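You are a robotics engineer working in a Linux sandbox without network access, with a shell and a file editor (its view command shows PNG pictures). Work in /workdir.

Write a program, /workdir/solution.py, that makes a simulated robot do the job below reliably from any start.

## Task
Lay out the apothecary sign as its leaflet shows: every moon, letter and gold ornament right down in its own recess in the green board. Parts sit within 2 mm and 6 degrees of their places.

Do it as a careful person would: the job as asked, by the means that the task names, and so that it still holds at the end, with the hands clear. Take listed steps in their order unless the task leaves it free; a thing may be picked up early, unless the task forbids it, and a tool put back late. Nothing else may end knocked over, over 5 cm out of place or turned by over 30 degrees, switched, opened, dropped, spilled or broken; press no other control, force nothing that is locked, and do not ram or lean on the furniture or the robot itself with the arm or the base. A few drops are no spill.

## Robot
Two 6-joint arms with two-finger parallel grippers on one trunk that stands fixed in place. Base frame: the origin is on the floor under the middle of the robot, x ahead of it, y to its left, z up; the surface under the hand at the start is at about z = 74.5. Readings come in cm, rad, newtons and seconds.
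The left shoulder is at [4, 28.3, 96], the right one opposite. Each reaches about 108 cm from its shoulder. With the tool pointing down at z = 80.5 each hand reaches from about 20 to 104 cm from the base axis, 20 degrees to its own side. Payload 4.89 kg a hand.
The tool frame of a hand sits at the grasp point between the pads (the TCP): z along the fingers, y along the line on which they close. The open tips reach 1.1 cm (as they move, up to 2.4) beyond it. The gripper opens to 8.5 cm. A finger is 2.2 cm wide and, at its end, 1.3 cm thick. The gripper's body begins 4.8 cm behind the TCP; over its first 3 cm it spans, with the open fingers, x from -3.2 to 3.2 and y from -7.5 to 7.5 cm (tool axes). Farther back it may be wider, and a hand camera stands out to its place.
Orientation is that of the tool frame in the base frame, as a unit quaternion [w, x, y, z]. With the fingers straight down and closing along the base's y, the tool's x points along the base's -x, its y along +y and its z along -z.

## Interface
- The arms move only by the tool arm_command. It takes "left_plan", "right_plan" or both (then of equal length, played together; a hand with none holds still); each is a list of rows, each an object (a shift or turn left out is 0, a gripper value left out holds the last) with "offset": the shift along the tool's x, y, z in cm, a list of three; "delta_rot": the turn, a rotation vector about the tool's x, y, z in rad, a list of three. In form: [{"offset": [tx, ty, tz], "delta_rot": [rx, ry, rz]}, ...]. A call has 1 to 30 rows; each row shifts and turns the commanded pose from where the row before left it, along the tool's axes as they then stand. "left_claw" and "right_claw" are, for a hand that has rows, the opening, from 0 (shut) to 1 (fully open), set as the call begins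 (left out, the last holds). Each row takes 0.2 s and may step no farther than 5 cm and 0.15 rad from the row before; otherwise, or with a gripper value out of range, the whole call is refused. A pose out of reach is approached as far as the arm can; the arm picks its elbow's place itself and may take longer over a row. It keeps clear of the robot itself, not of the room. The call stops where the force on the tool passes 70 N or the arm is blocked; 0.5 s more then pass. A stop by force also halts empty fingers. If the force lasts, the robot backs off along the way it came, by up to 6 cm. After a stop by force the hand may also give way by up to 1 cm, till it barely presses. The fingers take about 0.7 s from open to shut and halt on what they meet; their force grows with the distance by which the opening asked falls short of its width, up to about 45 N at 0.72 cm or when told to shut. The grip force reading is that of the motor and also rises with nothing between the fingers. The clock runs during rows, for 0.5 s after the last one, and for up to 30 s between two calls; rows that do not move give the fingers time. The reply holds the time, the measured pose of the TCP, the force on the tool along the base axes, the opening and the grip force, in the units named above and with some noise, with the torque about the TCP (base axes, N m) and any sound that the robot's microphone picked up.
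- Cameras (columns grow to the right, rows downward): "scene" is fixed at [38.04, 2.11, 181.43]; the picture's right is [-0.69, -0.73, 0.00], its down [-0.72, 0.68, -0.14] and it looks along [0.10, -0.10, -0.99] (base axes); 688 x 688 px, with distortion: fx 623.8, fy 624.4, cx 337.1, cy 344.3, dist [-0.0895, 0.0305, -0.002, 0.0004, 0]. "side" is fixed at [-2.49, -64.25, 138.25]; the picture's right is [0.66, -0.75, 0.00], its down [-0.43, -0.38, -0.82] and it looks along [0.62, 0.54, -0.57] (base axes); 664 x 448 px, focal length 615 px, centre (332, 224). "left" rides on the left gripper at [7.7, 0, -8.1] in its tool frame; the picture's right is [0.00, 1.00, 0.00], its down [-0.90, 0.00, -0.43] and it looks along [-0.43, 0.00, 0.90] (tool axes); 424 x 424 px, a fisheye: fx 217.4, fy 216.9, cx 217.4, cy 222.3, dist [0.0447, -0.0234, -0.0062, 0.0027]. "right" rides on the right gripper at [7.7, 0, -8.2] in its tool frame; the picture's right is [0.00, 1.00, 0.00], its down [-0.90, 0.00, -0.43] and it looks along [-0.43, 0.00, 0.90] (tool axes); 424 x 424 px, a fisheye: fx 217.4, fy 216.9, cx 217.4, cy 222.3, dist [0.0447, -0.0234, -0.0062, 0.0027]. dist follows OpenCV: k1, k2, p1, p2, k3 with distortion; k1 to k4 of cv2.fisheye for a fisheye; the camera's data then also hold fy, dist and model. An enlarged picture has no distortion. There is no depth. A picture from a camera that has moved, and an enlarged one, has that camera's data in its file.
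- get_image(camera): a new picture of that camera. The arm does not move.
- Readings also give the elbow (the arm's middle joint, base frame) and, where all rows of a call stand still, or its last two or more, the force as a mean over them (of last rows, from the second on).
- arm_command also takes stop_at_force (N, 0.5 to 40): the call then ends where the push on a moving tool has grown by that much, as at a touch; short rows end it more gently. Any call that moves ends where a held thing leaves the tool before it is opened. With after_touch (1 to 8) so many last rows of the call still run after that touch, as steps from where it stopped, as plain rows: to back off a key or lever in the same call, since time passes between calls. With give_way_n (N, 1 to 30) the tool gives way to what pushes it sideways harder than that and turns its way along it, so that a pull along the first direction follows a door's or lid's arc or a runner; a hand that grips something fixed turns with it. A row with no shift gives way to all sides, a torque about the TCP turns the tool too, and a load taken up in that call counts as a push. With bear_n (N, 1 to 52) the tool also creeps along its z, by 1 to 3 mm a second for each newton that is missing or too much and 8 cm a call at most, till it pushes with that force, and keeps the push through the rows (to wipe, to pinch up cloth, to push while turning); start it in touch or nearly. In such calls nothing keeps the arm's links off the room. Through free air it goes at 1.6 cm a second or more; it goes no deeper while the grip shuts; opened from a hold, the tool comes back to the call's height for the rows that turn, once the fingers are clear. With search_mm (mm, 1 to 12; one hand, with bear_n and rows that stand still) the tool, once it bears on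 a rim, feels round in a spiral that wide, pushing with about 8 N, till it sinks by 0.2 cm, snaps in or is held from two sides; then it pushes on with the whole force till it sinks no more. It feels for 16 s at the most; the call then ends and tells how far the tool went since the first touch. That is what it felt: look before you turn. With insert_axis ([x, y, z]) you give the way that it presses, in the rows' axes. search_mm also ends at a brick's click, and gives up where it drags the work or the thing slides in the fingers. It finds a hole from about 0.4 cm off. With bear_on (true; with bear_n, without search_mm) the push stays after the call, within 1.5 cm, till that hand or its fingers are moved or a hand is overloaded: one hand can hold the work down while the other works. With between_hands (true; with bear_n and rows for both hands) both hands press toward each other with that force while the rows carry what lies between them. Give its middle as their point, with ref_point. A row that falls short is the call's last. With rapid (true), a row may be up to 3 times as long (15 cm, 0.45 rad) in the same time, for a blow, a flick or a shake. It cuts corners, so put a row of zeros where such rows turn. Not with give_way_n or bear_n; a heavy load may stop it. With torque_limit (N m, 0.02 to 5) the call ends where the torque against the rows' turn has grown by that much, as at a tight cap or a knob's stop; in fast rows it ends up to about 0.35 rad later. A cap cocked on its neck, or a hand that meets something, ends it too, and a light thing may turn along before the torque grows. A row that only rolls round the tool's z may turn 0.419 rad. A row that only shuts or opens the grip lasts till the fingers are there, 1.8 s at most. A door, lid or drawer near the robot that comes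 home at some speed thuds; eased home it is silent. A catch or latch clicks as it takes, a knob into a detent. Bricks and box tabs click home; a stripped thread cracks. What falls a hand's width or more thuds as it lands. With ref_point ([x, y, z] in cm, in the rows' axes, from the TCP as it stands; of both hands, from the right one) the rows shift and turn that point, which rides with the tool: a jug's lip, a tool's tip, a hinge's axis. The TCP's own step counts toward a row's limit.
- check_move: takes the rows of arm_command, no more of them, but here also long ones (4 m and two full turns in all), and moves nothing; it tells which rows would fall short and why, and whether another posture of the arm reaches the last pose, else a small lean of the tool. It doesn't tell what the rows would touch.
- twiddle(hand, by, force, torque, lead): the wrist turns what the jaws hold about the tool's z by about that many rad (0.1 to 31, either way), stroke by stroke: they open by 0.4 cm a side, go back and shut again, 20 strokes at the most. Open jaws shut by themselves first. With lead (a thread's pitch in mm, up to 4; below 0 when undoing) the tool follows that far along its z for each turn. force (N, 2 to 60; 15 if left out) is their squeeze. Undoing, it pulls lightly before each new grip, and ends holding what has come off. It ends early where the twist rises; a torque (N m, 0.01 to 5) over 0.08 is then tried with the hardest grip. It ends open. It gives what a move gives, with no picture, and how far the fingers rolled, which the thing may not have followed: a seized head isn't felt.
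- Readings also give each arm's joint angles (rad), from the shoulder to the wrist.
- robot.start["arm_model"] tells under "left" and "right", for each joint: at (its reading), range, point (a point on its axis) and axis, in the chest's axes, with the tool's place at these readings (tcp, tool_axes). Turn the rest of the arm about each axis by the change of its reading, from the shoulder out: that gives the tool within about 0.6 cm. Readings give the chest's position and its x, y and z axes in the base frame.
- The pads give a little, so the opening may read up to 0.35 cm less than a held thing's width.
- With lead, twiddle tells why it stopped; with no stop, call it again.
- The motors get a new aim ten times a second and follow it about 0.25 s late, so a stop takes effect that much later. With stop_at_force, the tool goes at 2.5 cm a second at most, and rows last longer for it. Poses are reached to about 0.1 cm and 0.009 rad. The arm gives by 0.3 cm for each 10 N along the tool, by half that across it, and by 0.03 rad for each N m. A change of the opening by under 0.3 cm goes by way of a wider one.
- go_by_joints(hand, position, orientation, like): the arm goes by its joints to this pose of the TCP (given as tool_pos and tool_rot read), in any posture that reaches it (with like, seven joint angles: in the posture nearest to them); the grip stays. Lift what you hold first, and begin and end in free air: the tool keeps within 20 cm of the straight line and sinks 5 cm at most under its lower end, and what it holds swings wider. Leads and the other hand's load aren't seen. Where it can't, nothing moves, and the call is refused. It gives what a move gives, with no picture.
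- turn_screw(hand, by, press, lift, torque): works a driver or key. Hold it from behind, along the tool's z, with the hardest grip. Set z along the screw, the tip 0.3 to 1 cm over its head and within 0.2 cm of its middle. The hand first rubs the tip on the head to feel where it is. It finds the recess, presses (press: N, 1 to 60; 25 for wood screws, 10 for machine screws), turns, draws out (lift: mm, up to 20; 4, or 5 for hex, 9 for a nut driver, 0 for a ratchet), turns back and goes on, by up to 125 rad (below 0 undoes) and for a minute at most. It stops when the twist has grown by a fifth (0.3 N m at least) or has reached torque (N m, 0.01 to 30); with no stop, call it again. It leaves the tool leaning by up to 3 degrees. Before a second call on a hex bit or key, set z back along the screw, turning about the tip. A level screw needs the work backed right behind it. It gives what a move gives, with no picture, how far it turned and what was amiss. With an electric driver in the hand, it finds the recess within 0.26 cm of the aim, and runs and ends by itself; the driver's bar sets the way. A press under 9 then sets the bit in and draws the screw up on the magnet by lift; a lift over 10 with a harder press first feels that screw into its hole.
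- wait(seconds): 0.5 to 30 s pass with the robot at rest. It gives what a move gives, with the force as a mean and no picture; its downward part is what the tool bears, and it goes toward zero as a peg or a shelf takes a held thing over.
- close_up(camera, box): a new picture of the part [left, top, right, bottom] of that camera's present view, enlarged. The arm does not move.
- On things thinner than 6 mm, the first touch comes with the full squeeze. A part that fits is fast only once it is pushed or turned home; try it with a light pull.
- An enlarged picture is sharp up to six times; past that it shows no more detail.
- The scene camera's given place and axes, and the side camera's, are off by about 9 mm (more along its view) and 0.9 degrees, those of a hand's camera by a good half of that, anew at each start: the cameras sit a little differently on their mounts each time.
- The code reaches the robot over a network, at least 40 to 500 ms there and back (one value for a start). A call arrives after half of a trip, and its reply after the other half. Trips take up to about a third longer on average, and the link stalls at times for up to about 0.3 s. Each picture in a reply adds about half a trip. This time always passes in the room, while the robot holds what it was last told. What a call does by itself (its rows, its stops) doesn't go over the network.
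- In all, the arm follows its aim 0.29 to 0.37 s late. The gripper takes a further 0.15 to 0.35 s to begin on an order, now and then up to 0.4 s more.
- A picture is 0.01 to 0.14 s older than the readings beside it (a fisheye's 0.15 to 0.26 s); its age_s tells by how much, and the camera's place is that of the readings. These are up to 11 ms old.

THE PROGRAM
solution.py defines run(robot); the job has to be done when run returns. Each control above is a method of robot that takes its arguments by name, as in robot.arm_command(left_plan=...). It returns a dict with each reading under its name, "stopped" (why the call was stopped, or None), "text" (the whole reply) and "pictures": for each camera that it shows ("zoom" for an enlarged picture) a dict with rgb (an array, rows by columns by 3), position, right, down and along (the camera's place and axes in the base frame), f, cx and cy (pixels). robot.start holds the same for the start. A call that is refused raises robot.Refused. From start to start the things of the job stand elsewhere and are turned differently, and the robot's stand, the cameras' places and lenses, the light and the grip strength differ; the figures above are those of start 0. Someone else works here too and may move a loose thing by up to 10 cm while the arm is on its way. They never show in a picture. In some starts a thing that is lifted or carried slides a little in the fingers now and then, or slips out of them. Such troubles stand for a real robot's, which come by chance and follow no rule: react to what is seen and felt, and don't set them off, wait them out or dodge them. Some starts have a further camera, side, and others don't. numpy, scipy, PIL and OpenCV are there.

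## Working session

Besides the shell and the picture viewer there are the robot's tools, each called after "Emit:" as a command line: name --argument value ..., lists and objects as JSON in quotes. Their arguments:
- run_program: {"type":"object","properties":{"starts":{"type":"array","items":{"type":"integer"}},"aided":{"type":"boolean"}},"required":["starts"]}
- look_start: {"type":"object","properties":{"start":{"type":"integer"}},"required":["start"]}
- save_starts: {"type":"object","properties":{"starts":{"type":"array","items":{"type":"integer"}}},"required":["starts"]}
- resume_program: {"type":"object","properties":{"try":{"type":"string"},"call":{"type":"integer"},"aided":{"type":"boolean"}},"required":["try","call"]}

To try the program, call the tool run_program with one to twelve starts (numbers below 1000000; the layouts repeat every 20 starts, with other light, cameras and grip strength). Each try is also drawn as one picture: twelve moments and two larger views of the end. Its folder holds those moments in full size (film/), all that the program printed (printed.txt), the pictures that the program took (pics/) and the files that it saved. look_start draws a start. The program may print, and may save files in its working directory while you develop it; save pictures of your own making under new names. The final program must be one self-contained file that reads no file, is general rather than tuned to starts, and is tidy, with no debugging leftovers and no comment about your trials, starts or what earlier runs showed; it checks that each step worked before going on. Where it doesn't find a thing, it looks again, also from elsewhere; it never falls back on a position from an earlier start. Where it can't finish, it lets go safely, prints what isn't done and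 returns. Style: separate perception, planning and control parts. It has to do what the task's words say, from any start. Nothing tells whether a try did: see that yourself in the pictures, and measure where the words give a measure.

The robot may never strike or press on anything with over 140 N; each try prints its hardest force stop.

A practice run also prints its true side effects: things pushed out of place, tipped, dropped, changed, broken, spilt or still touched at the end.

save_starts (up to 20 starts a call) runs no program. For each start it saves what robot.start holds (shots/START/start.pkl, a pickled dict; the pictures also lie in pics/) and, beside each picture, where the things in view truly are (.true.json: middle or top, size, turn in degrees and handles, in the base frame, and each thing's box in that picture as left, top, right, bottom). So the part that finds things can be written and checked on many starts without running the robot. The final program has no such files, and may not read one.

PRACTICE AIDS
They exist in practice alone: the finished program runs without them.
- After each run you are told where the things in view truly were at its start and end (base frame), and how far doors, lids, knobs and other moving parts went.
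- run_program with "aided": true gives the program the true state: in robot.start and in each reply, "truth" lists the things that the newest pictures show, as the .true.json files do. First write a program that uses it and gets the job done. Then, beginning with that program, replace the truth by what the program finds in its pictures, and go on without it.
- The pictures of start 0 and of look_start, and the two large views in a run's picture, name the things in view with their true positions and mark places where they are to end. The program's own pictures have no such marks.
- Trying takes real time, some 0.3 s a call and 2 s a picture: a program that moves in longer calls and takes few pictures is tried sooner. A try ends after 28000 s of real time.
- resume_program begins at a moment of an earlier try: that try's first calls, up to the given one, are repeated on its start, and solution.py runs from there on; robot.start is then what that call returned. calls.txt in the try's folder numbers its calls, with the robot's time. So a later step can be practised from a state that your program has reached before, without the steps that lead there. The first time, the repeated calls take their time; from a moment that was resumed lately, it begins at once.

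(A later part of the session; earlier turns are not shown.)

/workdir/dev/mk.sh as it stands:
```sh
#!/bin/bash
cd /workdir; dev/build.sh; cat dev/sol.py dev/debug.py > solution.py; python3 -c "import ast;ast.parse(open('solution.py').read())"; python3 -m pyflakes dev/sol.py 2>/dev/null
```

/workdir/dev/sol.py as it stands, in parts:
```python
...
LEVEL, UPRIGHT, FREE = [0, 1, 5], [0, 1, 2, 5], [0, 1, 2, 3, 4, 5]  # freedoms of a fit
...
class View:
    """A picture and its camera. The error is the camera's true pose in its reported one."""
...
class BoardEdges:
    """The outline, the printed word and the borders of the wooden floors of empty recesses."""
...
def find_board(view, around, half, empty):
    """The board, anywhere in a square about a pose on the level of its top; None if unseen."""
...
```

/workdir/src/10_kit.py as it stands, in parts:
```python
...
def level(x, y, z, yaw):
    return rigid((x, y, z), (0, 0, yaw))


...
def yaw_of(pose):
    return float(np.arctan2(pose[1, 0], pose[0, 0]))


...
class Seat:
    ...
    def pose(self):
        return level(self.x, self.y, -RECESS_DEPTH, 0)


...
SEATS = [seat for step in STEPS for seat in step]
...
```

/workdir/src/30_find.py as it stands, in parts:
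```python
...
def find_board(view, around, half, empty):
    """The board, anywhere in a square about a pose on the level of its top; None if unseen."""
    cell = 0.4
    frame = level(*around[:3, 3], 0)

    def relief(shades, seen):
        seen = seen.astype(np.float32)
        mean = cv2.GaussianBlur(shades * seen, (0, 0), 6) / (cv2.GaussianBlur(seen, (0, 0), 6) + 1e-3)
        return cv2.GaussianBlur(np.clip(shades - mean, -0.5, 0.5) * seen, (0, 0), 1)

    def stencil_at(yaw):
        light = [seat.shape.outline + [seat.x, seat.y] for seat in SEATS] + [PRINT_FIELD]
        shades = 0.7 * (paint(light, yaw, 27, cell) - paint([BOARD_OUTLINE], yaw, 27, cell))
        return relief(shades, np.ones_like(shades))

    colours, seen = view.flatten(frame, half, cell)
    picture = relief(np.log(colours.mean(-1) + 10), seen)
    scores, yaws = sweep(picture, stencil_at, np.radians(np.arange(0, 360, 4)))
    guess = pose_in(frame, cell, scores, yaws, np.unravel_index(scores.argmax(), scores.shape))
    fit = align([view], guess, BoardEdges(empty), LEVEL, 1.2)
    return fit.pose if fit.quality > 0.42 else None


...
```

```bash
cd /workdir; cat src/60_job.py; cat dev/debug.py dev/t8.py dev/t6.py dev/io_.py
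```

```text
# ======================================================================================
# The job
# ======================================================================================

TABLE_GUESS = 74.5
PARKING = {"left": level(28, 55, 100, 0), "right": level(28, -55, 100, 0)}
LOOK_HEIGHT = 11.0  # of the grasp point over the table, to look and to travel empty
CARRY_HEIGHT = 2.9  # of a carried part's underside over the table
SQUEEZE = 0.6  # by which the opening asked falls short of a part's width
RELEASE_GAP = 0.32
# Turn, pitch, roll and height of the hand for the views that calibrate its camera.
CALIBRATION_VIEWS = [(0, 0, 0, 15), (1.2, 0, 0, 7), (0.5, 0.35, 0, 10), (0, -0.4, 0, 12),
                     (-0.5, 0, 0.3, 11), (-1.2, 0, 0, 7)]


class Stuck(Exception):
    """The job cannot go on."""


@dataclass
class Hold:
    """A part between the fingers."""
    hand: Hand
    part: Part
    grasp: Grasp
    pose: np.ndarray  # of the part in the hand's frame

    @property
    def kept(self):
        return self.hand.opening > max(self.grasp.width - SQUEEZE, 0) + 0.2

    @property
    def carry_height(self):
        return CARRY_HEIGHT - self.pose[2, 3]

    def body(self):
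        outline = hull_of(self.part.shape.outline[:, None] .reshape(-1, 2) * 1.1)
        return carry(self.pose, np.concatenate([at_height(outline, z) for z in (0, 1.5)]))


class Job:
    def __init__(self, robot):
        self.robot = robot
        self.scene = Camera(robot, "scene")
        self.hands = {side: Hand(robot, side) for side in PARKING}
        self.table = None
        self.hold = None

    # ---- Getting about -----------------------------------------------------------------

    def travel(self, hand, goal, opening=None, pace=4.0):
        """Go to a pose with the other hand out of the way, rising before anything else."""
        for other in self.hands.values():
            if other is not hand:
                self.park(other)
        return self.go(hand, goal, opening, pace)

    def go(self, hand, goal, opening=None, pace=4.0):
        if self.table is None:
            return hand.move(goal, pace=pace, opening=opening)
        hand.rise(min(goal[2, 3], self.table.height + 8))
        stops = route(self.table, hand.side, hand.aim, goal, max(hand.opening, opening or 0))
        return hand.move(*stops, pace=pace, opening=opening)

    def park(self, hand):
        if apart(hand.aim, PARKING[hand.side]) > 2:
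            self.go(hand, PARKING[hand.side])

    def park_both(self):
        for hand in self.hands.values():
            self.park(hand)

    def nearer_hand(self, pose):
        return self.hands[min(self.hands, key=lambda side: stretch(side, pose))]

    def vantage(self, hand, spot, height):
        """A pose from which to look down on a spot, drawn back from the leaflet if need be."""
        yaw, points = bearing(hand.side, spot), self.table.leaflet_points()
        pose = level(*spot[:2, 3], self.table.height + height, yaw)
        while clearance(pose, FULL_OPENING, points) < 2 or stretch(hand.side, pose) > REACH - 5:
            pose = rigid((-1, 0, 0)) @ pose
        return pose

    # ---- Finding the board and the parts -----------------------------------------------

    def sight_board(self):
        """The board's rough pose, from the scene camera or else from a hand's."""
        self.park_both()
        empty = self.table.empty if self.table else SEATS
        middle = level(60, 0, self.table.board[2, 3] if self.table else TABLE_GUESS + BOARD_THICKNESS, 0)
        board = find_board(self.scene.whole(), middle, 45, empty)
        for hand in self.hands.values():
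            if board is None:
                self.travel(hand, level(48, 0, 112, 0))
                board = find_board(hand.look_past(middle[:3, 3], 40), middle, 45, empty)
        if board is None:
            raise Stuck("the board is not to be seen")
        return board

    def calibrate_hand(self, hand):
        for _ in range(3):
            board, views = self.table.board, []
            for turn, pitch, roll, height in CALIBRATION_VIEWS:
                pose = level(*board[:2, 3], board[2, 3] + height, bearing(hand.side, board) + turn)
                self.travel(hand, pose @ rigid(turn=(roll, pitch, 0)), opening=1)
                views.append(hand.look_past(board[:3, 3], height / 2 + 9))
            seen = find_board(views[0], board, 28, self.table.empty)
            if seen is not None:
                error, board, worst = calibrate(views, seen, self.table.empty)
                if worst < 0.06:
                    hand.camera.error, self.table.board = error, board
                    return
            self.table.board = self.sight_board()
        raise Stuck(f"the {hand.side} hand's camera cannot be calibrated")

    def board_from_above(self):
        """A close view of the board by the scene camera, which is calibrated on it."""
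        self.park_both()
        view = self.scene.close_up(self.table.board[:3, 3], 22)
        seen = None if view is None else find_board(view, self.table.board, 24, self.table.empty)
        if seen is None:
            return None
        seen = align([view], seen, BoardEdges(self.table.empty), FREE, 0.4).pose
        if apart(seen, self.table.board) < 4:
            view.pose = self.table.board @ inverse(seen) @ view.pose
            self.scene.error = inverse(view.reported) @ view.pose
        return view

    def on_board(self, part):
        points = carry(inverse(self.table.board), part.outline())[:, :2]
        return distance_to(BOARD_OUTLINE, points).min() < -0.3

    def survey(self):
        """Find the leaflet and the loose parts with the scene camera."""
        table = self.table
        self.board_from_above()
        leaflet = find_leaflet(self.scene.whole(), table.height)
        table.leaflet = table.leaflet if leaflet is None else leaflet
        candidates = []
        for x in (45, 79):
            for y in (-45, -15, 15, 45):
                view = self.scene.close_up(np.array([x, y, table.height + 1]), 26)
                if view is not None:
                    candidates += find_parts(view, level(x, y, table.height, 0), 17)
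        table.loose = sort_out([part for part in candidates if not self.on_board(part)],
                               [seat.shape for seat in table.empty])
        known = [part.outline() for part in table.loose] + [carry(table.board, BOARD_OUTLINE)]
        known += [] if table.extent is None else [at_height(table.extent, 0)]
        table.extent = hull_of(np.concatenate(known)[:, :2])

    def note(self, found):
        """Take sightings of parts on the table into what is known; gives the known parts."""
        table, noted = self.table, []
        wanted = [seat.shape for seat in table.empty]
        for seen in sort_out([part for part in found if not self.on_board(part)], wanted):
            twins = [part for part in table.loose if part.shape is seen.shape and part not in noted]
            known = min(twins, key=lambda part: apart(part.pose, seen.pose), default=None)
            if known is None or (apart(known.pose, seen.pose) > 2
                                 and [p.shape for p in table.loose].count(seen.shape) < wanted.count(seen.shape)):
                table.loose.append(known := seen)
            known.pose, known.likeness = seen.pose, seen.likeness
            noted.append(known)
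        return noted

    def look_around(self, hand, spot, half):
        view = hand.look(np.r_[spot[:2, 3], self.table.height + 1], half + 3)
        return view, find_parts(view, level(*spot[:2, 3], self.table.height, 0), half)

    def measure_on_board(self, hand, part):
        """The pose, with height and tilt, of a part that lies on the board, from two sides."""
        views = []
        for shift in (4, -4):
            self.travel(hand, self.vantage(hand, part.pose, LOOK_HEIGHT) @ rigid((3, shift, 0)), opening=7)
            views.append(hand.look(part.pose[:3, 3] + [0, 0, 1], part.shape.radius + 2.5))
        readings = []
        for height in (0.7, 1.3, 1.9):
            frame = level(*part.pose[:2, 3], self.table.height + height, 0)
            readings += [inspect(views, part.shape, seen.pose, 0.6, FREE)
                         for seen in find_parts(views[0], frame, 2, [part.shape])]
        return max(readings, key=lambda reading: reading.likeness, default=None)

    def seated_at(self, part, seat):
        miss = inverse(self.table.board @ seat.pose) @ part.pose
        period = part.shape.period
        turn = abs(wrap(yaw_of(miss) * 2 * np.pi / period)) * period / 2 / np.pi if period else 0
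        return part.shape is seat.shape and np.linalg.norm(miss[:3, 3]) < 0.16 and turn < 0.085

    def seek(self, hand, part):
        """Look for a part that is not where it was thought to be, in widening circles."""
        table = self.table
        for height, half in ((LOOK_HEIGHT, 5), (24, 13)):
            self.travel(hand, self.vantage(hand, part.pose, height), opening=FULL_OPENING)
            view, found = self.look_around(hand, part.pose, half)
            if part in self.note(found):
                return True
            frame = level(*part.pose[:2, 3], table.board[2, 3], 0)
            taken = [table.board @ seat.pose for seat in table.filled]
            rough = [seen for seen in find_parts(view, frame, half, [part.shape])
                     if self.on_board(seen) and all(apart(seen.pose, pose) > 0.9 for pose in taken)]
            for seen in sort_out(rough, [part.shape] * 2, least=0.35):
                seen = self.measure_on_board(hand, seen)
                if seen is not None and seen.likeness > 0.55:
                    part.pose, part.likeness = seen.pose, seen.likeness
                    return True
        table.loose.remove(part)
        return False

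    def sweep_table(self, shape):
        """Search the whole table with the hand cameras till a part of this shape is known."""
        for y in (40, 15, -15, -40):
            for x in (45, 72):
                if not any(part.shape is shape for part in self.table.loose):
                    spot = level(x, y, 0, 0)
                    hand = self.nearer_hand(spot)
                    self.travel(hand, self.vantage(hand, spot, 28), opening=FULL_OPENING)
                    self.note(self.look_around(hand, spot, 17)[1])

    def part_for(self, seat):
        """A loose part for this seat: one on the board first, else the one farthest right."""
        for search in (lambda: None, self.survey, lambda: self.sweep_table(seat.shape)):
            search()
            parts = [part for part in self.table.loose if part.shape is seat.shape]
            if parts:
                return min(parts, key=lambda part: (not self.on_board(part), part.pose[1, 3]))
        return None

    # ---- Handling a part ---------------------------------------------------------------

    def see_hold(self, hold, freedoms=LEVEL):
        """The held part as the hand's camera sees it now, with its pose in the hand's frame."""
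        hand, shape = hold.hand, hold.part.shape
        view = hand.look((hand.pose @ hold.pose)[:3, 3] + [0, 0, 0.8], shape.radius + 1)
        seen = inspect([view], shape, hand.pose_in(view) @ hold.pose, 0.4, freedoms)
        seen.pose = inverse(hand.pose_in(view)) @ seen.pose
        return seen

    def pick(self, hand, part, grasp):
        """Close the fingers on a part. True if they hold it."""
        pose = levelled(part.pose) @ grasp.pose
        opening = grasp.width + APPROACH_GAP + 2 * tilt_of(part.pose)
        if not (self.travel(hand, levelled(pose, hand.aim[2, 3]), opening)
                and hand.move(raised(pose, 1.5), pace=2)):
            return False
        if hand.lower(pose[2, 3], force=5, pace=0.25) > pose[2, 3] + 0.2:
            return False
        hand.grip(grasp.width - SQUEEZE)
        hold = Hold(hand, part, grasp, inverse(hand.pose) @ part.pose)
        if not hold.kept or hand.opening > grasp.width + 0.3:
            hand.grip(opening + 0.3)
            return False
        self.hold = hold
        return True

    def carry_to(self, hold, pose):
        """Lift the held part and take it over a pose. False if it is lost on the way."""
        hand = hold.hand
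        goal = levelled(pose @ inverse(hold.pose), self.table.height + hold.carry_height)
        arrived = hand.rise(goal[2, 3]) and hold.kept and self.go(hand, goal, pace=2.5)
        if not arrived:
            hand.grip(hold.grasp.width - SQUEEZE)
        if not hold.kept:
            self.let_go(hold, RELEASE_GAP)
            return False
        return True

    def let_go(self, hold, gap):
        """Open, and leave the part where the hand is."""
        hand = hold.hand
        hand.grip(max(hand.opening, hold.grasp.width) + gap)
        hold.part.pose = levelled(hand.pose @ hold.pose, self.table.height)
        self.hold = None
        hand.rise(self.table.height + 8)

    def set_aside(self, hold):
        """Set the held part down on the open table, to take it afresh from there."""
        hand = hold.hand
        spot = free_spot(self.table, hold.part, hand.side, hold.grasp, hand.pose)
        if spot is None or self.carry_to(hold, spot):
            hand.lower(self.table.height - hold.pose[2, 3] - 0.3, force=3, pace=0.15)
            self.let_go(hold, APPROACH_GAP + 0.3)

    def check_board(self, hold, seat):
        """Measure the board afresh from over a seat. False if it is no longer there."""
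        table, hand = self.table, hold.hand
        view = hand.look_past(carry(hand.pose, [-4, 0, table.board[2, 3] - hand.pose[2, 3]]), 11, hold.body())
        fit = align([view], table.board, BoardEdges(table.empty), LEVEL, 0.5)
        if fit.quality > 0.45:
            table.board = fit.pose
        return fit.quality > 0.45

    def insert(self, hold, seat, place):
        """Take the held part to its recess and down to the floor. True if it got there."""
        table, hand = self.table, hold.hand
        first = self.see_hold(hold)
        hold.pose = first.pose
        if not self.carry_to(hold, table.board @ place):
            return False
        if not self.check_board(hold, seat):
            return False
        nudge = np.zeros(3)
        for _ in range(4):
            seen = self.see_hold(hold)
            slide = inverse(hold.pose) @ seen.pose
            if apart(hold.pose, seen.pose) > 0.1 or seen.likeness < min(first.likeness - 0.2, 0.45):
                return False
            if hold.part.shape.period:
                hold.pose = seen.pose
            else:
                hold.pose[:3, 3] = seen.pose[:3, 3]
            goal = rigid(nudge) @ levelled(table.board @ place @ inverse(hold.pose))
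            hand.move(levelled(goal, hand.aim[2, 3]), raised(goal, RECESS_DEPTH + 0.3), pace=0.6)
            if hand.lower(goal[2, 3] - 0.08, force=9, pace=0.1) < goal[2, 3] + 0.17:
                return hold.kept
            push = np.r_[hand.reading("mean force")[:2], 0]
            nudge += 0.06 * push / max(np.linalg.norm(push), 1)
            hand.rise(goal[2, 3] + RECESS_DEPTH + 0.4)
        return False

    def is_seated(self, hand, seat, place):
        pose = self.table.board @ place
        view = hand.look(pose[:3, 3] + [0, 0, 1], seat.shape.radius + 1.5)
        seen = inspect([view], seat.shape, pose, 0.4)
        tilted = inspect([view], seat.shape, seen.pose, 0.3, FREE)
        return seen.likeness > 0.55 and self.seated_at(seen, seat) and tilt_of(tilted.pose) < 0.08

    # ---- The whole ---------------------------------------------------------------------

    def fill(self, seat):
        """Get a part into this seat, trying afresh after each mishap."""
        table, failed = self.table, []
        for _ in range(10):
            part = self.part_for(seat)
            if part is None:
                return
            plan = plan_transfer(table, part, seat, self.hands, failed)
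            hand = self.hands[plan.side] if plan else self.nearer_hand(part.pose)
            seen = False
            if plan and not self.on_board(part):
                self.travel(hand, levelled(part.pose @ plan.grasp.pose, table.height + LOOK_HEIGHT), opening=FULL_OPENING)
                seen = part in self.note(self.look_around(hand, part.pose, 5)[1])
            if not seen and not self.seek(hand, part):
                continue
            plan = plan_transfer(table, part, seat, [hand.side], failed)
            if plan is None:
                continue
            if not self.pick(hand, part, plan.grasp):
                failed.append(part.pose @ plan.grasp.pose)
                hand.rise(table.height + 8)
                continue
            hold = self.hold
            if plan.place is not None and tilt_of(part.pose) < 0.04 and self.insert(hold, seat, plan.place):
                self.let_go(hold, RELEASE_GAP)
                if self.is_seated(hand, seat, plan.place):
                    table.loose.remove(part)
                    table.filled.append(seat)
                    return
            elif self.hold:
                self.set_aside(hold)

    def do(self):
        self.table = Table(self.sight_board())
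        self.table.leaflet = find_leaflet(self.scene.whole(), self.table.height)
        for hand in self.hands.values():
            self.calibrate_hand(hand)
        self.survey()
        for seat in SEATS:
            self.fill(seat)
        self.board_from_above()


def run(robot):
    job = Job(robot)
    job.do()
    for seat in job.table.empty:
        print(f"Not done: the {seat.shape.name} is not in its recess.")


# ---------------- development logging ----------------
import time as _time, traceback as _tb
np.set_printoptions(suppress=True, precision=2, linewidth=200)
def _p(T): return 'None' if T is None else '(%.2f %.2f %.2f y%.1f t%.1f)'%(*T[:3,3],np.degrees(yaw_of(T)),np.degrees(tilt_of(T)))
_n=[0]
def _log(*a): print('[%d]'%_n[0],*a)
def _wrap(owner,name,after):
    f=owner[name] if isinstance(owner,dict) else getattr(owner,name)
    def g(*a,**k):
        r=f(*a,**k)
        try: after(r,*a,**k)
        except Exception as e: print('logfail',name,repr(e))
        return r
    if isinstance(owner,dict): owner[name]=g
    else: setattr(owner,name,g)
_G=globals()
_wrap(_G,'calibrate',lambda r,*a:_log('calib',r[0][:3,3].round(3),(turn_of(r[0])*57.3).round(2),_p(r[1]),round(r[2],3)))
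_wrap(_G,'find_leaflet',lambda r,*a:_log('leaflet',_p(r)))
_wrap(_G,'find_board',lambda r,*a:_log('find_board',_p(r)))
_wrap(_G,'free_spot',lambda r,*a:_log('  free_spot',_p(r)))
_wrap(_G,'plan_transfer',lambda r,t,p,s,sides,*a:len(sides)==1 and _log('PLAN',p.shape.name,_p(p.pose),'l%.2f'%p.likeness,r and '%s g%s w%.2f m%.2f s%.2f %s'%(r.side,_p(r.grasp.pose),r.grasp.width,r.grasp.merit,r.score,'ASIDE' if r.place is None else '')))
_wrap(Job,'survey',lambda r,j:_log('survey',len(j.table.loose),[(p.shape.name[-6:],round(p.likeness,2)) for p in j.table.loose if p.likeness<0.8]))
_wrap(Job,'see_hold',lambda r,j,h,*a:_log('  hold',_p(r.pose),'l%.2f'%r.likeness,'d',((r.pose[:3,3]-h.pose[:3,3])*10).round(1),'w',h.hand.opening,h.hand.reading('gripper_force')))
_wrap(Job,'pick',lambda r,j,h,*a:r or _log('  PICK FAILED w',h.opening,_p(h.pose)))
_wrap(Job,'carry_to',lambda r,j,h,*a:r or _log('  LOST',_p(h.part.pose)))
_wrap(Job,'seek',lambda r,j,h,p:_log('  SEEK',r,p.shape.name,_p(p.pose),'l%.2f'%p.likeness))
_wrap(Job,'measure_on_board',lambda r,*a:_log('  on board',r and (_p(r.pose),round(r.likeness,2))))
_wrap(Job,'set_aside',lambda r,j,h:_log('  SET ASIDE',_p(h.part.pose)))
_wrap(Job,'insert',lambda r,*a:r or _log('  INSERT FAILED'))
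_wrap(Job,'is_seated',lambda r,j,h,s,p:_log('  seated' if r else '  NOT SEATED',[(((inverse(j.table.board@p)@x.pose)[:3,3]*10).round(1),round(np.degrees(yaw_of(inverse(j.table.board@p)@x.pose)),1),round(np.degrees(tilt_of(x.pose)),1),round(x.likeness,2)) for x in _last[-2:]]))
_last=[]
_wrap(_G,'inspect',lambda r,*a:_last.append(Part(r.shape,r.pose.copy(),r.likeness)))
_fit=[None]
_wrap(_G,'align',lambda r,*a:_fit.__setitem__(0,(r,a[1])))
_wrap(Job,'check_board',lambda r,j,h,s,*a:_log('  board',r,_p(_fit[0][0].pose),'q%.2f n%d'%(_fit[0][0].quality,len(_fit[0][0].points)),'d',((_fit[0][0].pose@s.pose-_fit[0][1]@s.pose)[:2,3]*10).round(1)))
_wrap(Hand,'lower',lambda r,h,z,force,pace:(force>5 or r>z+.15) and _log('  lower',((h.pose-h.aim)[:2,3]*10).round(1),'short %.1f'%((r-z)*10),h.reply.get(h.side+'_mean force')))
_wrap(Hand,'command',lambda r,h,*a,**k:r or 'as much as was asked' in h.reply['stopped'] or _log('  STOP',h.reply['stopped'][:200],'w',h.opening))
_wrap(Hand,'move',lambda r,h,*s,**k:r or _log('  MOVE MISSED',_p(s[-1]),_p(h.pose)))
class _Counted:
    def __init__(s,r): s._r=r
    def __getattr__(s,k):
        v=getattr(s._r,k)
        if k in('arm_command','close_up','get_image','wait','check_move'):
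            def g(**a): _n[0]+=1; return v(**a)
            return g
        return v
_run=run
def run(robot):
    t=_time.process_time()
    try: _run(_Counted(robot))
    except Exception: print(_tb.format_exc())
    print('cpu',round(_time.process_time()-t)); print('\n'.join(['.'*99]*22))
from t6 import *
np.set_printoptions(suppress=True,precision=3)
for side in ('left','right'):
    W=[v for v in V if not isinstance(v['tag'],tuple) and v['side']==side]; print([v['tag'] for v in W])
    views=[View(v) for v in W[:7]]; t=time.time()
    B=find_board(views[0],level(68,-1,75.6,0),28,SEATS)
    e,B,w=calibrate(views,B,SEATS); print(side,e[:3,3],turn_of(e),H[side],B[:3,3],np.degrees(yaw_of(B)),w,time.time()-t)
v=View(load('runs/005_start5/pics/007_zoom.png')); s=find_board(v,B,24,SEATS); f=align([v],s,BoardEdges(),FREE,0.4); print(f.pose[:3,3],turn_of(inverse(B)@f.pose),f.quality)
err=inverse(v.reported)@B@inverse(f.pose)@v.pose; print(err[:3,3],turn_of(err))
L=find_leaflet(View(load('runs/005_start5/pics/005_scene.png'),err),74.5); print(L[:3,3],np.degrees(yaw_of(L)))
for n,c in (('006',(62,30)),('008',(60,-33))):
    P=sort_out(find_parts(View(load(f'runs/005_start5/pics/{n}_zoom.png'),err),level(*c,74.5,0),14),[s.shape for s in SEATS]); print([(p.shape.name[-6:],*p.pose[:2,3].round(1).tolist()) for p in P])
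from t5 import *
import sol
V,M=pickle.load(open('runs/004_start5/views.pkl','rb'))
H,b,zr,zf,pc,curves,K=pickle.load(open('dev/cal1.pkl','rb'))
ERR={k:rigid(h[:3],h[3:]) for k,h in H.items()}
Q=[v for v in V if isinstance(v['tag'],tuple)]
if __name__=='__main__':
  ims=[]
  for top,obl in zip(Q[::2],Q[1::2]):
    n,c,y,_=top['tag']
    vt=View(top,ERR[top['side']]); vo=View(obl,ERR[top['side']])
    C=find_parts(vt,level(c[0],c[1],74.5,0),2.5); C.sort(key=lambda c:-c.merit); p=C[0]
    g=inspect(vo,p.shape,p.pose,0.3); sl=(vo.eye-p.pose[:3,3]); 
    d=lambda a:np.r_[(a.pose[:2,3]-p.pose[:2,3])*10,np.degrees(wrap(yaw_of(a.pose)-yaw_of(p.pose)))].round(2)
    print(n,[(c.shape.name[-7:],round(c.likeness,2)) for c in C[:3]],'obl',round(g.likeness,2),d(g),(sl[:2]/sl[2]).round(2))
    if p.shape.gold:
        ims+=[draw(vt,p.pose,PartEdges(p.shape),1.5,(255,0,255)),draw(vo,p.pose,PartEdges(p.shape),1.5,(255,0,255))]
  mont(ims,'pics/m1.png',cols=3)
import json,glob,cv2,numpy as np
def load(png):
    p=json.load(open(png[:-4]+'.json')); p['rgb']=np.ascontiguousarray(cv2.imread(png)[...,::-1]); return p
```

View /workdir/start0/pics/000_scene.png

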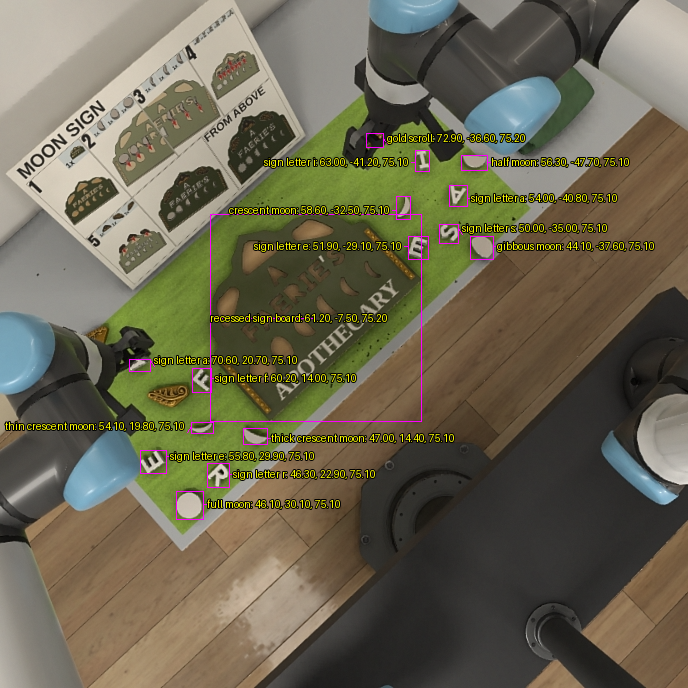

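```bash
cd /workdir; cat dev/t5.py | head -30; cat > dev/t9.py <<'E'
from t6 import *
np.set_printoptions(suppress=True,precision=3)
B0=level(66.6,-2.415,75.62,-np.pi/2)
_al=sol.align
def al(*a):
    r=_al(*a); print('  guess',a[1][:3,3],round(np.degrees(yaw_of(a[1]))),'fit',r.pose[:3,3],round(np.degrees(yaw_of(r.pose)),1),round(r.quality,2),len(r.points)); return r
sol.align=al
for side in ('left','right'):
    W=[v for v in V if not isinstance(v['tag'],tuple) and v['side']==side]; print([v['tag'] for v in W])
    for w in W[:7]:
        v=View(w); print(v.eye, v.rgb.shape)
        find_board(v,level(68,-1,75.6,0),28,SEATS)
        for fr in (LEVEL,UPRIGHT,FREE):
            r=_al([v],B0,BoardEdges(),fr,1.2); print('     ',r.pose[:3,3],round(r.quality,2))
E
timeout 300 python3 dev/t9.py
```

```text
from t4 import *
GS=[CREST,LEFT_SCROLL,RIGHT_SCROLL]
def draw(view,pose,model,scale=1,col=(255,0,0),im=None):
    if im is None: im=cv2.resize(np.asarray(view.lens['rgb']),None,fx=scale,fy=scale,interpolation=cv2.INTER_CUBIC)
    pts=model.seen_from(carry(inverse(pose),view.eye))[0]; uv=view.project(carry(pose,pts))
    for u in np.round((uv+.5)*scale-.5).astype(int):
        if 0<=u[0]<im.shape[1] and 0<=u[1]<im.shape[0]: im[u[1],u[0]]=col
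    return im
def crop(view,im,pose,scale,half):
    u=((view.project(pose[:3,3]+[0,0,.6])+.5)*scale); return cv2.getRectSubPix(im,(2*half,2*half),(float(u[0]),float(u[1])))
if __name__=='__main__':
  ims=[];lab=[]
  for s in map(int,sys.argv[1:]):
    fs=sorted(glob.glob(f'runs/006_start{s}/pics/*.png')); zs=[View(load(f)) for f in fs if 'zoom' in f]; C=[]
    for v,(x,y) in zip(zs,[(x,y) for x in(45,79) for y in(-45,-15,15,45)]):
        for c in find_parts(v,level(x,y,74.5,0),17,GS): c.v=v; C.append(c)
    for p in sort_out(C,GS,0.0):
        ims.append(crop(p.v,draw(p.v,p.pose,PartEdges(p.shape),2.5,(255,0,255)),p.pose,2.5,150)); lab.append(f'{s} {p.shape.name} {p.likeness:.2f}')
        print(lab[-1],[(c.shape.name[:6],round(c.likeness,2)) for c in C if c.overlaps(p)])
  mont(ims,'pics/m1.png',cols=6,labels=lab)
['cal', 'cal', 'cal', 'cal', 'cal', 'cal', 'cal', 'cal', 'cal', 'cal', 'cal', 'cal', 'grid', 'grid', 'grid', 'grid', 'grid', 'grid', 'grid', 'grid', 'grid', 'grid', 'grid', 'grid', 'grid', 'grid', 'grid', 'grid', 'grid', 'grid']
[63.69 -2.48 99.6 ] (424, 424, 3)
  guess [66.  -2.6 75.6] -88 fit [66.049 -2.647 75.6  ] -90.1 0.35 1526
      [66.048 -2.641 75.62 ] 0.35
      [65.951 -2.586 76.512] 0.77
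      [65.955 -2.59  76.505] 0.77
[60.66  2.48 90.56] (424, 424, 3)
  guess [66.4 -2.6 75.6] -88 fit [66.226 -2.626 75.6  ] -89.9 0.27 718
      [66.219 -2.627 75.62 ] 0.27
      [65.971 -2.599 76.496] 0.75
      [65.976 -2.607 76.448] 0.75
[60.63 -7.55 90.6 ] (424, 424, 3)
  guess [66.4 -3.  75.6] -92 fit [66.228 -2.545 75.6  ] -89.9 0.31 695
      [66.213 -2.552 75.62 ] 0.31
      [65.975 -2.623 76.516] 0.75
      [65.979 -2.623 76.503] 0.75
[63.72 -2.5  95.43] (424, 424, 3)
  guess [66.8 -3.  75.6] -88 fit [66.645 -2.992 75.6  ] -89.7 0.33 1098
      [66.641 -2.992 75.62 ] 0.34
      [66.522 -3.057 76.493] 0.76
      [66.53  -3.058 76.479] 0.76
[63.49 -2.29 95.69] (424, 424, 3)
  guess [67.2 -3.  75.6] -92 fit [67.327 -2.677 75.6  ] -89.8 0.35 1131
      [67.322 -2.677 75.62 ] 0.35
      [67.143 -2.732 76.52 ] 0.78
      [67.148 -2.728 76.51 ] 0.77
[63.6 -2.5 95.7] (424, 424, 3)
  guess [66.4 -2.2 75.6] -92 fit [66.302 -1.968 75.6  ] -90.3 0.34 1161
      [66.299 -1.967 75.62 ] 0.34
      [66.181 -1.877 76.522] 0.76
      [66.178 -1.881 76.53 ] 0.76
[63.48 -2.31 95.62] (424, 424, 3)
  guess [66.8 -1.8 75.6] -88 fit [67.036 -1.879 75.6  ] -90.3 0.34 1159
      [67.032 -1.879 75.62 ] 0.35
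      [66.878 -1.786 76.516] 0.79
      [66.873 -1.786 76.531] 0.79
['cal', 'cal', 'cal', 'cal', 'cal', 'cal', 'cal', 'cal', 'cal', 'cal', 'cal', 'cal']
[63.69 -2.54 99.53] (424, 424, 3)
  guess [66.8 -2.6 75.6] -92 fit [66.532 -2.176 75.6  ] -89.7 0.7 1551
      [66.531 -2.175 75.62 ] 0.72
      [66.535 -2.169 75.756] 0.77
      [66.524 -2.171 75.778] 0.77
[60.57  2.54 90.6 ] (424, 424, 3)
  guess [66.8 -2.2 75.6] -88 fit [66.5   -2.192 75.6  ] -89.8 0.62 682
      [66.495 -2.186 75.62 ] 0.66
      [66.489 -2.166 75.741] 0.76
      [66.487 -2.17  75.736] 0.76
[60.67 -7.49 90.58] (424, 424, 3)
  guess [ 66.8 -13.4  75.6] -92 fit [ 66.514 -13.439  75.6  ] -89.5 0.18 636
      [66.482 -2.17  75.62 ] 0.63
      [66.46 -2.18 75.76] 0.75
      [66.452 -2.181 75.795] 0.75
[63.63 -2.45 95.52] (424, 424, 3)
  guess [66.4 -2.6 75.6] -92 fit [66.391 -2.441 75.6  ] -89.7 0.69 1112
      [66.387 -2.44  75.62 ] 0.71
      [66.377 -2.437 75.747] 0.76
      [66.381 -2.448 75.743] 0.76
[63.55 -2.44 95.66] (424, 424, 3)
  guess [66.8 -3.  75.6] -92 fit [66.53  -2.623 75.6  ] -89.7 0.68 1115
      [66.525 -2.623 75.62 ] 0.7
      [66.512 -2.621 75.762] 0.77
      [66.524 -2.624 75.731] 0.77
[63.61 -2.41 95.62] (424, 424, 3)
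  guess [67.2 -2.2 75.6] -88 fit [66.79  -2.223 75.6  ] -89.7 0.67 1181
      [66.787 -2.223 75.62 ] 0.7
      [66.783 -2.221 75.763] 0.78
      [66.777 -2.217 75.776] 0.78
[63.55 -2.41 95.55] (424, 424, 3)
  guess [66.8 -2.6 75.6] -88 fit [66.862 -2.462 75.6  ] -89.7 0.65 1179
      [66.856 -2.463 75.62 ] 0.67
      [66.847 -2.466 75.777] 0.75
      [66.855 -2.461 75.749] 0.76
```

```bash
cd /workdir; sed -i 's/fit = align(\[view\], guess, BoardEdges(empty), LEVEL, 1.2)/fit = align([view], guess, BoardEdges(empty), UPRIGHT, 1.2)/' src/30_find.py; dev/mk.sh; timeout 300 python3 dev/t8.py
```

```text
['cal', 'cal', 'cal', 'cal', 'cal', 'cal', 'cal', 'cal', 'cal', 'cal', 'cal', 'cal', 'grid', 'grid', 'grid', 'grid', 'grid', 'grid', 'grid', 'grid', 'grid', 'grid', 'grid', 'grid', 'grid', 'grid', 'grid', 'grid', 'grid', 'grid']
left [ 0.245 -0.529  2.473] [-0.002 -0.002 -0.002] [ 0.255  0.151  1.059 -0.003 -0.003 -0.002] [66.588 -2.389 74.051] -89.92802767912836 0.01284602233768808 5.371828556060791
['cal', 'cal', 'cal', 'cal', 'cal', 'cal', 'cal', 'cal', 'cal', 'cal', 'cal', 'cal']
right [-0.187  0.036  0.461] [ 0.006 -0.003  0.002] [-0.189  0.148  0.21   0.005 -0.004  0.004] [66.613 -2.409 75.357] -89.91968509988486 0.014748519717144267 5.62225866317749
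[68.123 -1.797 76.837] [0.025 0.005 0.01 ] 0.7620421649427476
[-0.404 -0.8    0.795] [-0.024  0.011  0.008]
[85.    -3.667 74.5  ] -92.62817687948305
[('tter E', 64.2, 34.5), ('tter R', 53.3, 29.6), ('scroll', 69.0, 21.1), ('l moon', 58.0, 35.4), ('tter A', 70.4, 31.1), ('tter F', 61.4, 21.5), ('escent', 64.6, 28.9), ('escent', 49.1, 19.0)]
[('tter E', 69.8, -24.6), ('tter S', 49.1, -26.7), ('scroll', 74.1, -31.6), ('s moon', 54.9, -36.4), ('tter A', 47.8, -33.8), ('escent', 58.8, -25.3), ('f moon', 60.6, -42.7), ('tter I', 67.0, -35.3)]
```

```bash
cd /workdir; sed -i 's/for v in W\[:7\]/for v in W[:12]/; s/; print(\[v\[.tag.\] for v in W\])//' dev/t8.py; timeout 300 python3 dev/t8.py | head -4
```

```text
left [0.246 0.164 1.008] [-0.003 -0.002 -0.002] [ 0.255  0.151  1.059 -0.003 -0.003 -0.002] [66.587 -2.393 75.667] -89.92738393205039 0.017415580641733354 8.105352401733398
right [-0.202  0.137  0.24 ] [ 0.006 -0.003  0.004] [-0.189  0.148  0.21   0.005 -0.004  0.004] [66.612 -2.413 75.592] -89.97513095687017 0.019914556212858717 8.246167182922363
[68.123 -1.797 76.837] [0.025 0.005 0.011] 0.7620337434958852
[-0.434 -0.857  0.566] [-0.024  0.011  0.009]
```

Emit:
run_program --starts '[5]' --aided true

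```text
start 5: the program ran to its end; ended at 3146 s after 1670 calls; force stops 0; side effects: none; picture: runs/007_start5/film.png
truly, at the start (base frame, cm): recessed sign board middle [66.6, -2.5, 75.2], turned -90.0 degrees; full moon middle [58.2, 35.3, 75.1], turned -13.0 degrees; gibbous moon middle [54.9, -36.6, 75.1], turned -77.0 degrees; half moon middle [60.6, -43.0, 75.1], turned -78.0 degrees; thick crescent moon middle [49.2, 19.0, 75.1], turned -2.0 degrees; crescent moon middle [58.8, -25.4, 75.1], turned 88.0 degrees; thin crescent moon middle [64.8, 28.8, 75.1], turned -67.0 degrees; sign letter a middle [70.5, 31.1, 75.1], turned -82.0 degrees; sign letter f middle [61.5, 21.5, 75.1], turned -73.0 degrees; sign letter a middle [47.9, -34.0, 75.1], turned 173.0 degrees; sign letter e middle [64.3, 34.5, 75.1], turned -178.0 degrees; sign letter r middle [53.4, 29.5, 75.1], turned 79.0 degrees; sign letter i middle [67.1, -35.5, 75.1], turned 108.0 degrees; sign letter e middle [69.9, -24.8, 75.1], turned -4.0 degrees; sign letter s middle [49.1, -26.8, 75.1], turned 169.0 degrees; gold scroll middle [74.1, -31.9, 75.2], turned -7.0 degrees
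truly, at the end (base frame, cm): recessed sign board middle [66.3, -2.0, 75.2], turned -89.0 degrees; full moon middle [59.3, 10.9, 75.7], turned -129.0 degrees; gibbous moon middle [59.9, 6.0, 75.7], turned -89.0 degrees; half moon middle [60.3, 0.8, 75.7], turned -89.0 degrees; thick crescent moon middle [60.4, -4.3, 75.7], turned -89.0 degrees; crescent moon middle [60.3, -9.5, 75.7], turned -89.0 degrees; thin crescent moon middle [59.9, -14.7, 75.7], turned -90.0 degrees; sign letter a middle [70.5, 31.1, 75.1], turned -82.0 degrees; sign letter f middle [65.6, 7.7, 75.7], turned -88.0 degrees; sign letter a middle [70.6, -1.8, 75.7], turned -89.0 degrees; sign letter e middle [65.7, 1.2, 75.7], turned -89.0 degrees; sign letter r middle [65.8, -2.2, 75.7], turned -89.0 degrees; sign letter i middle [62.7, -7.9, 76.4], turned 81.0 degrees; sign letter e middle [66.0, -7.9, 75.7], turned -89.0 degrees; sign letter s middle [66.0, -11.8, 75.7], turned -89.0 degrees; gold scroll middle [71.5, 8.0, 75.8], turned -89.0 degrees
0)
Not done: the letter A is not in its recess.
Not done: the letter I is not in its recess.
Not done: the letter A is not in its recess.
Not done: the gold crest is not in its recess.
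Not done: the left gold scroll is not in its recess.
Not done: the right gold scroll is not in its recess.
cpu 314
...................................................................................................
...................................................................................................
...................................................................................................
...................................................................................................
...................................................................................................
...................................................................................................
...................................................................................................
...................................................................................................
...................................................................................................
...................................................................................................
...................................................................................................
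...................................................................................................
...................................................................................................
...................................................................................................
...................................................................................................
...................................................................................................
...................................................................................................
...................................................................................................
...................................................................................................
...................................................................................................
...................................................................................................
...................................................................................................
```

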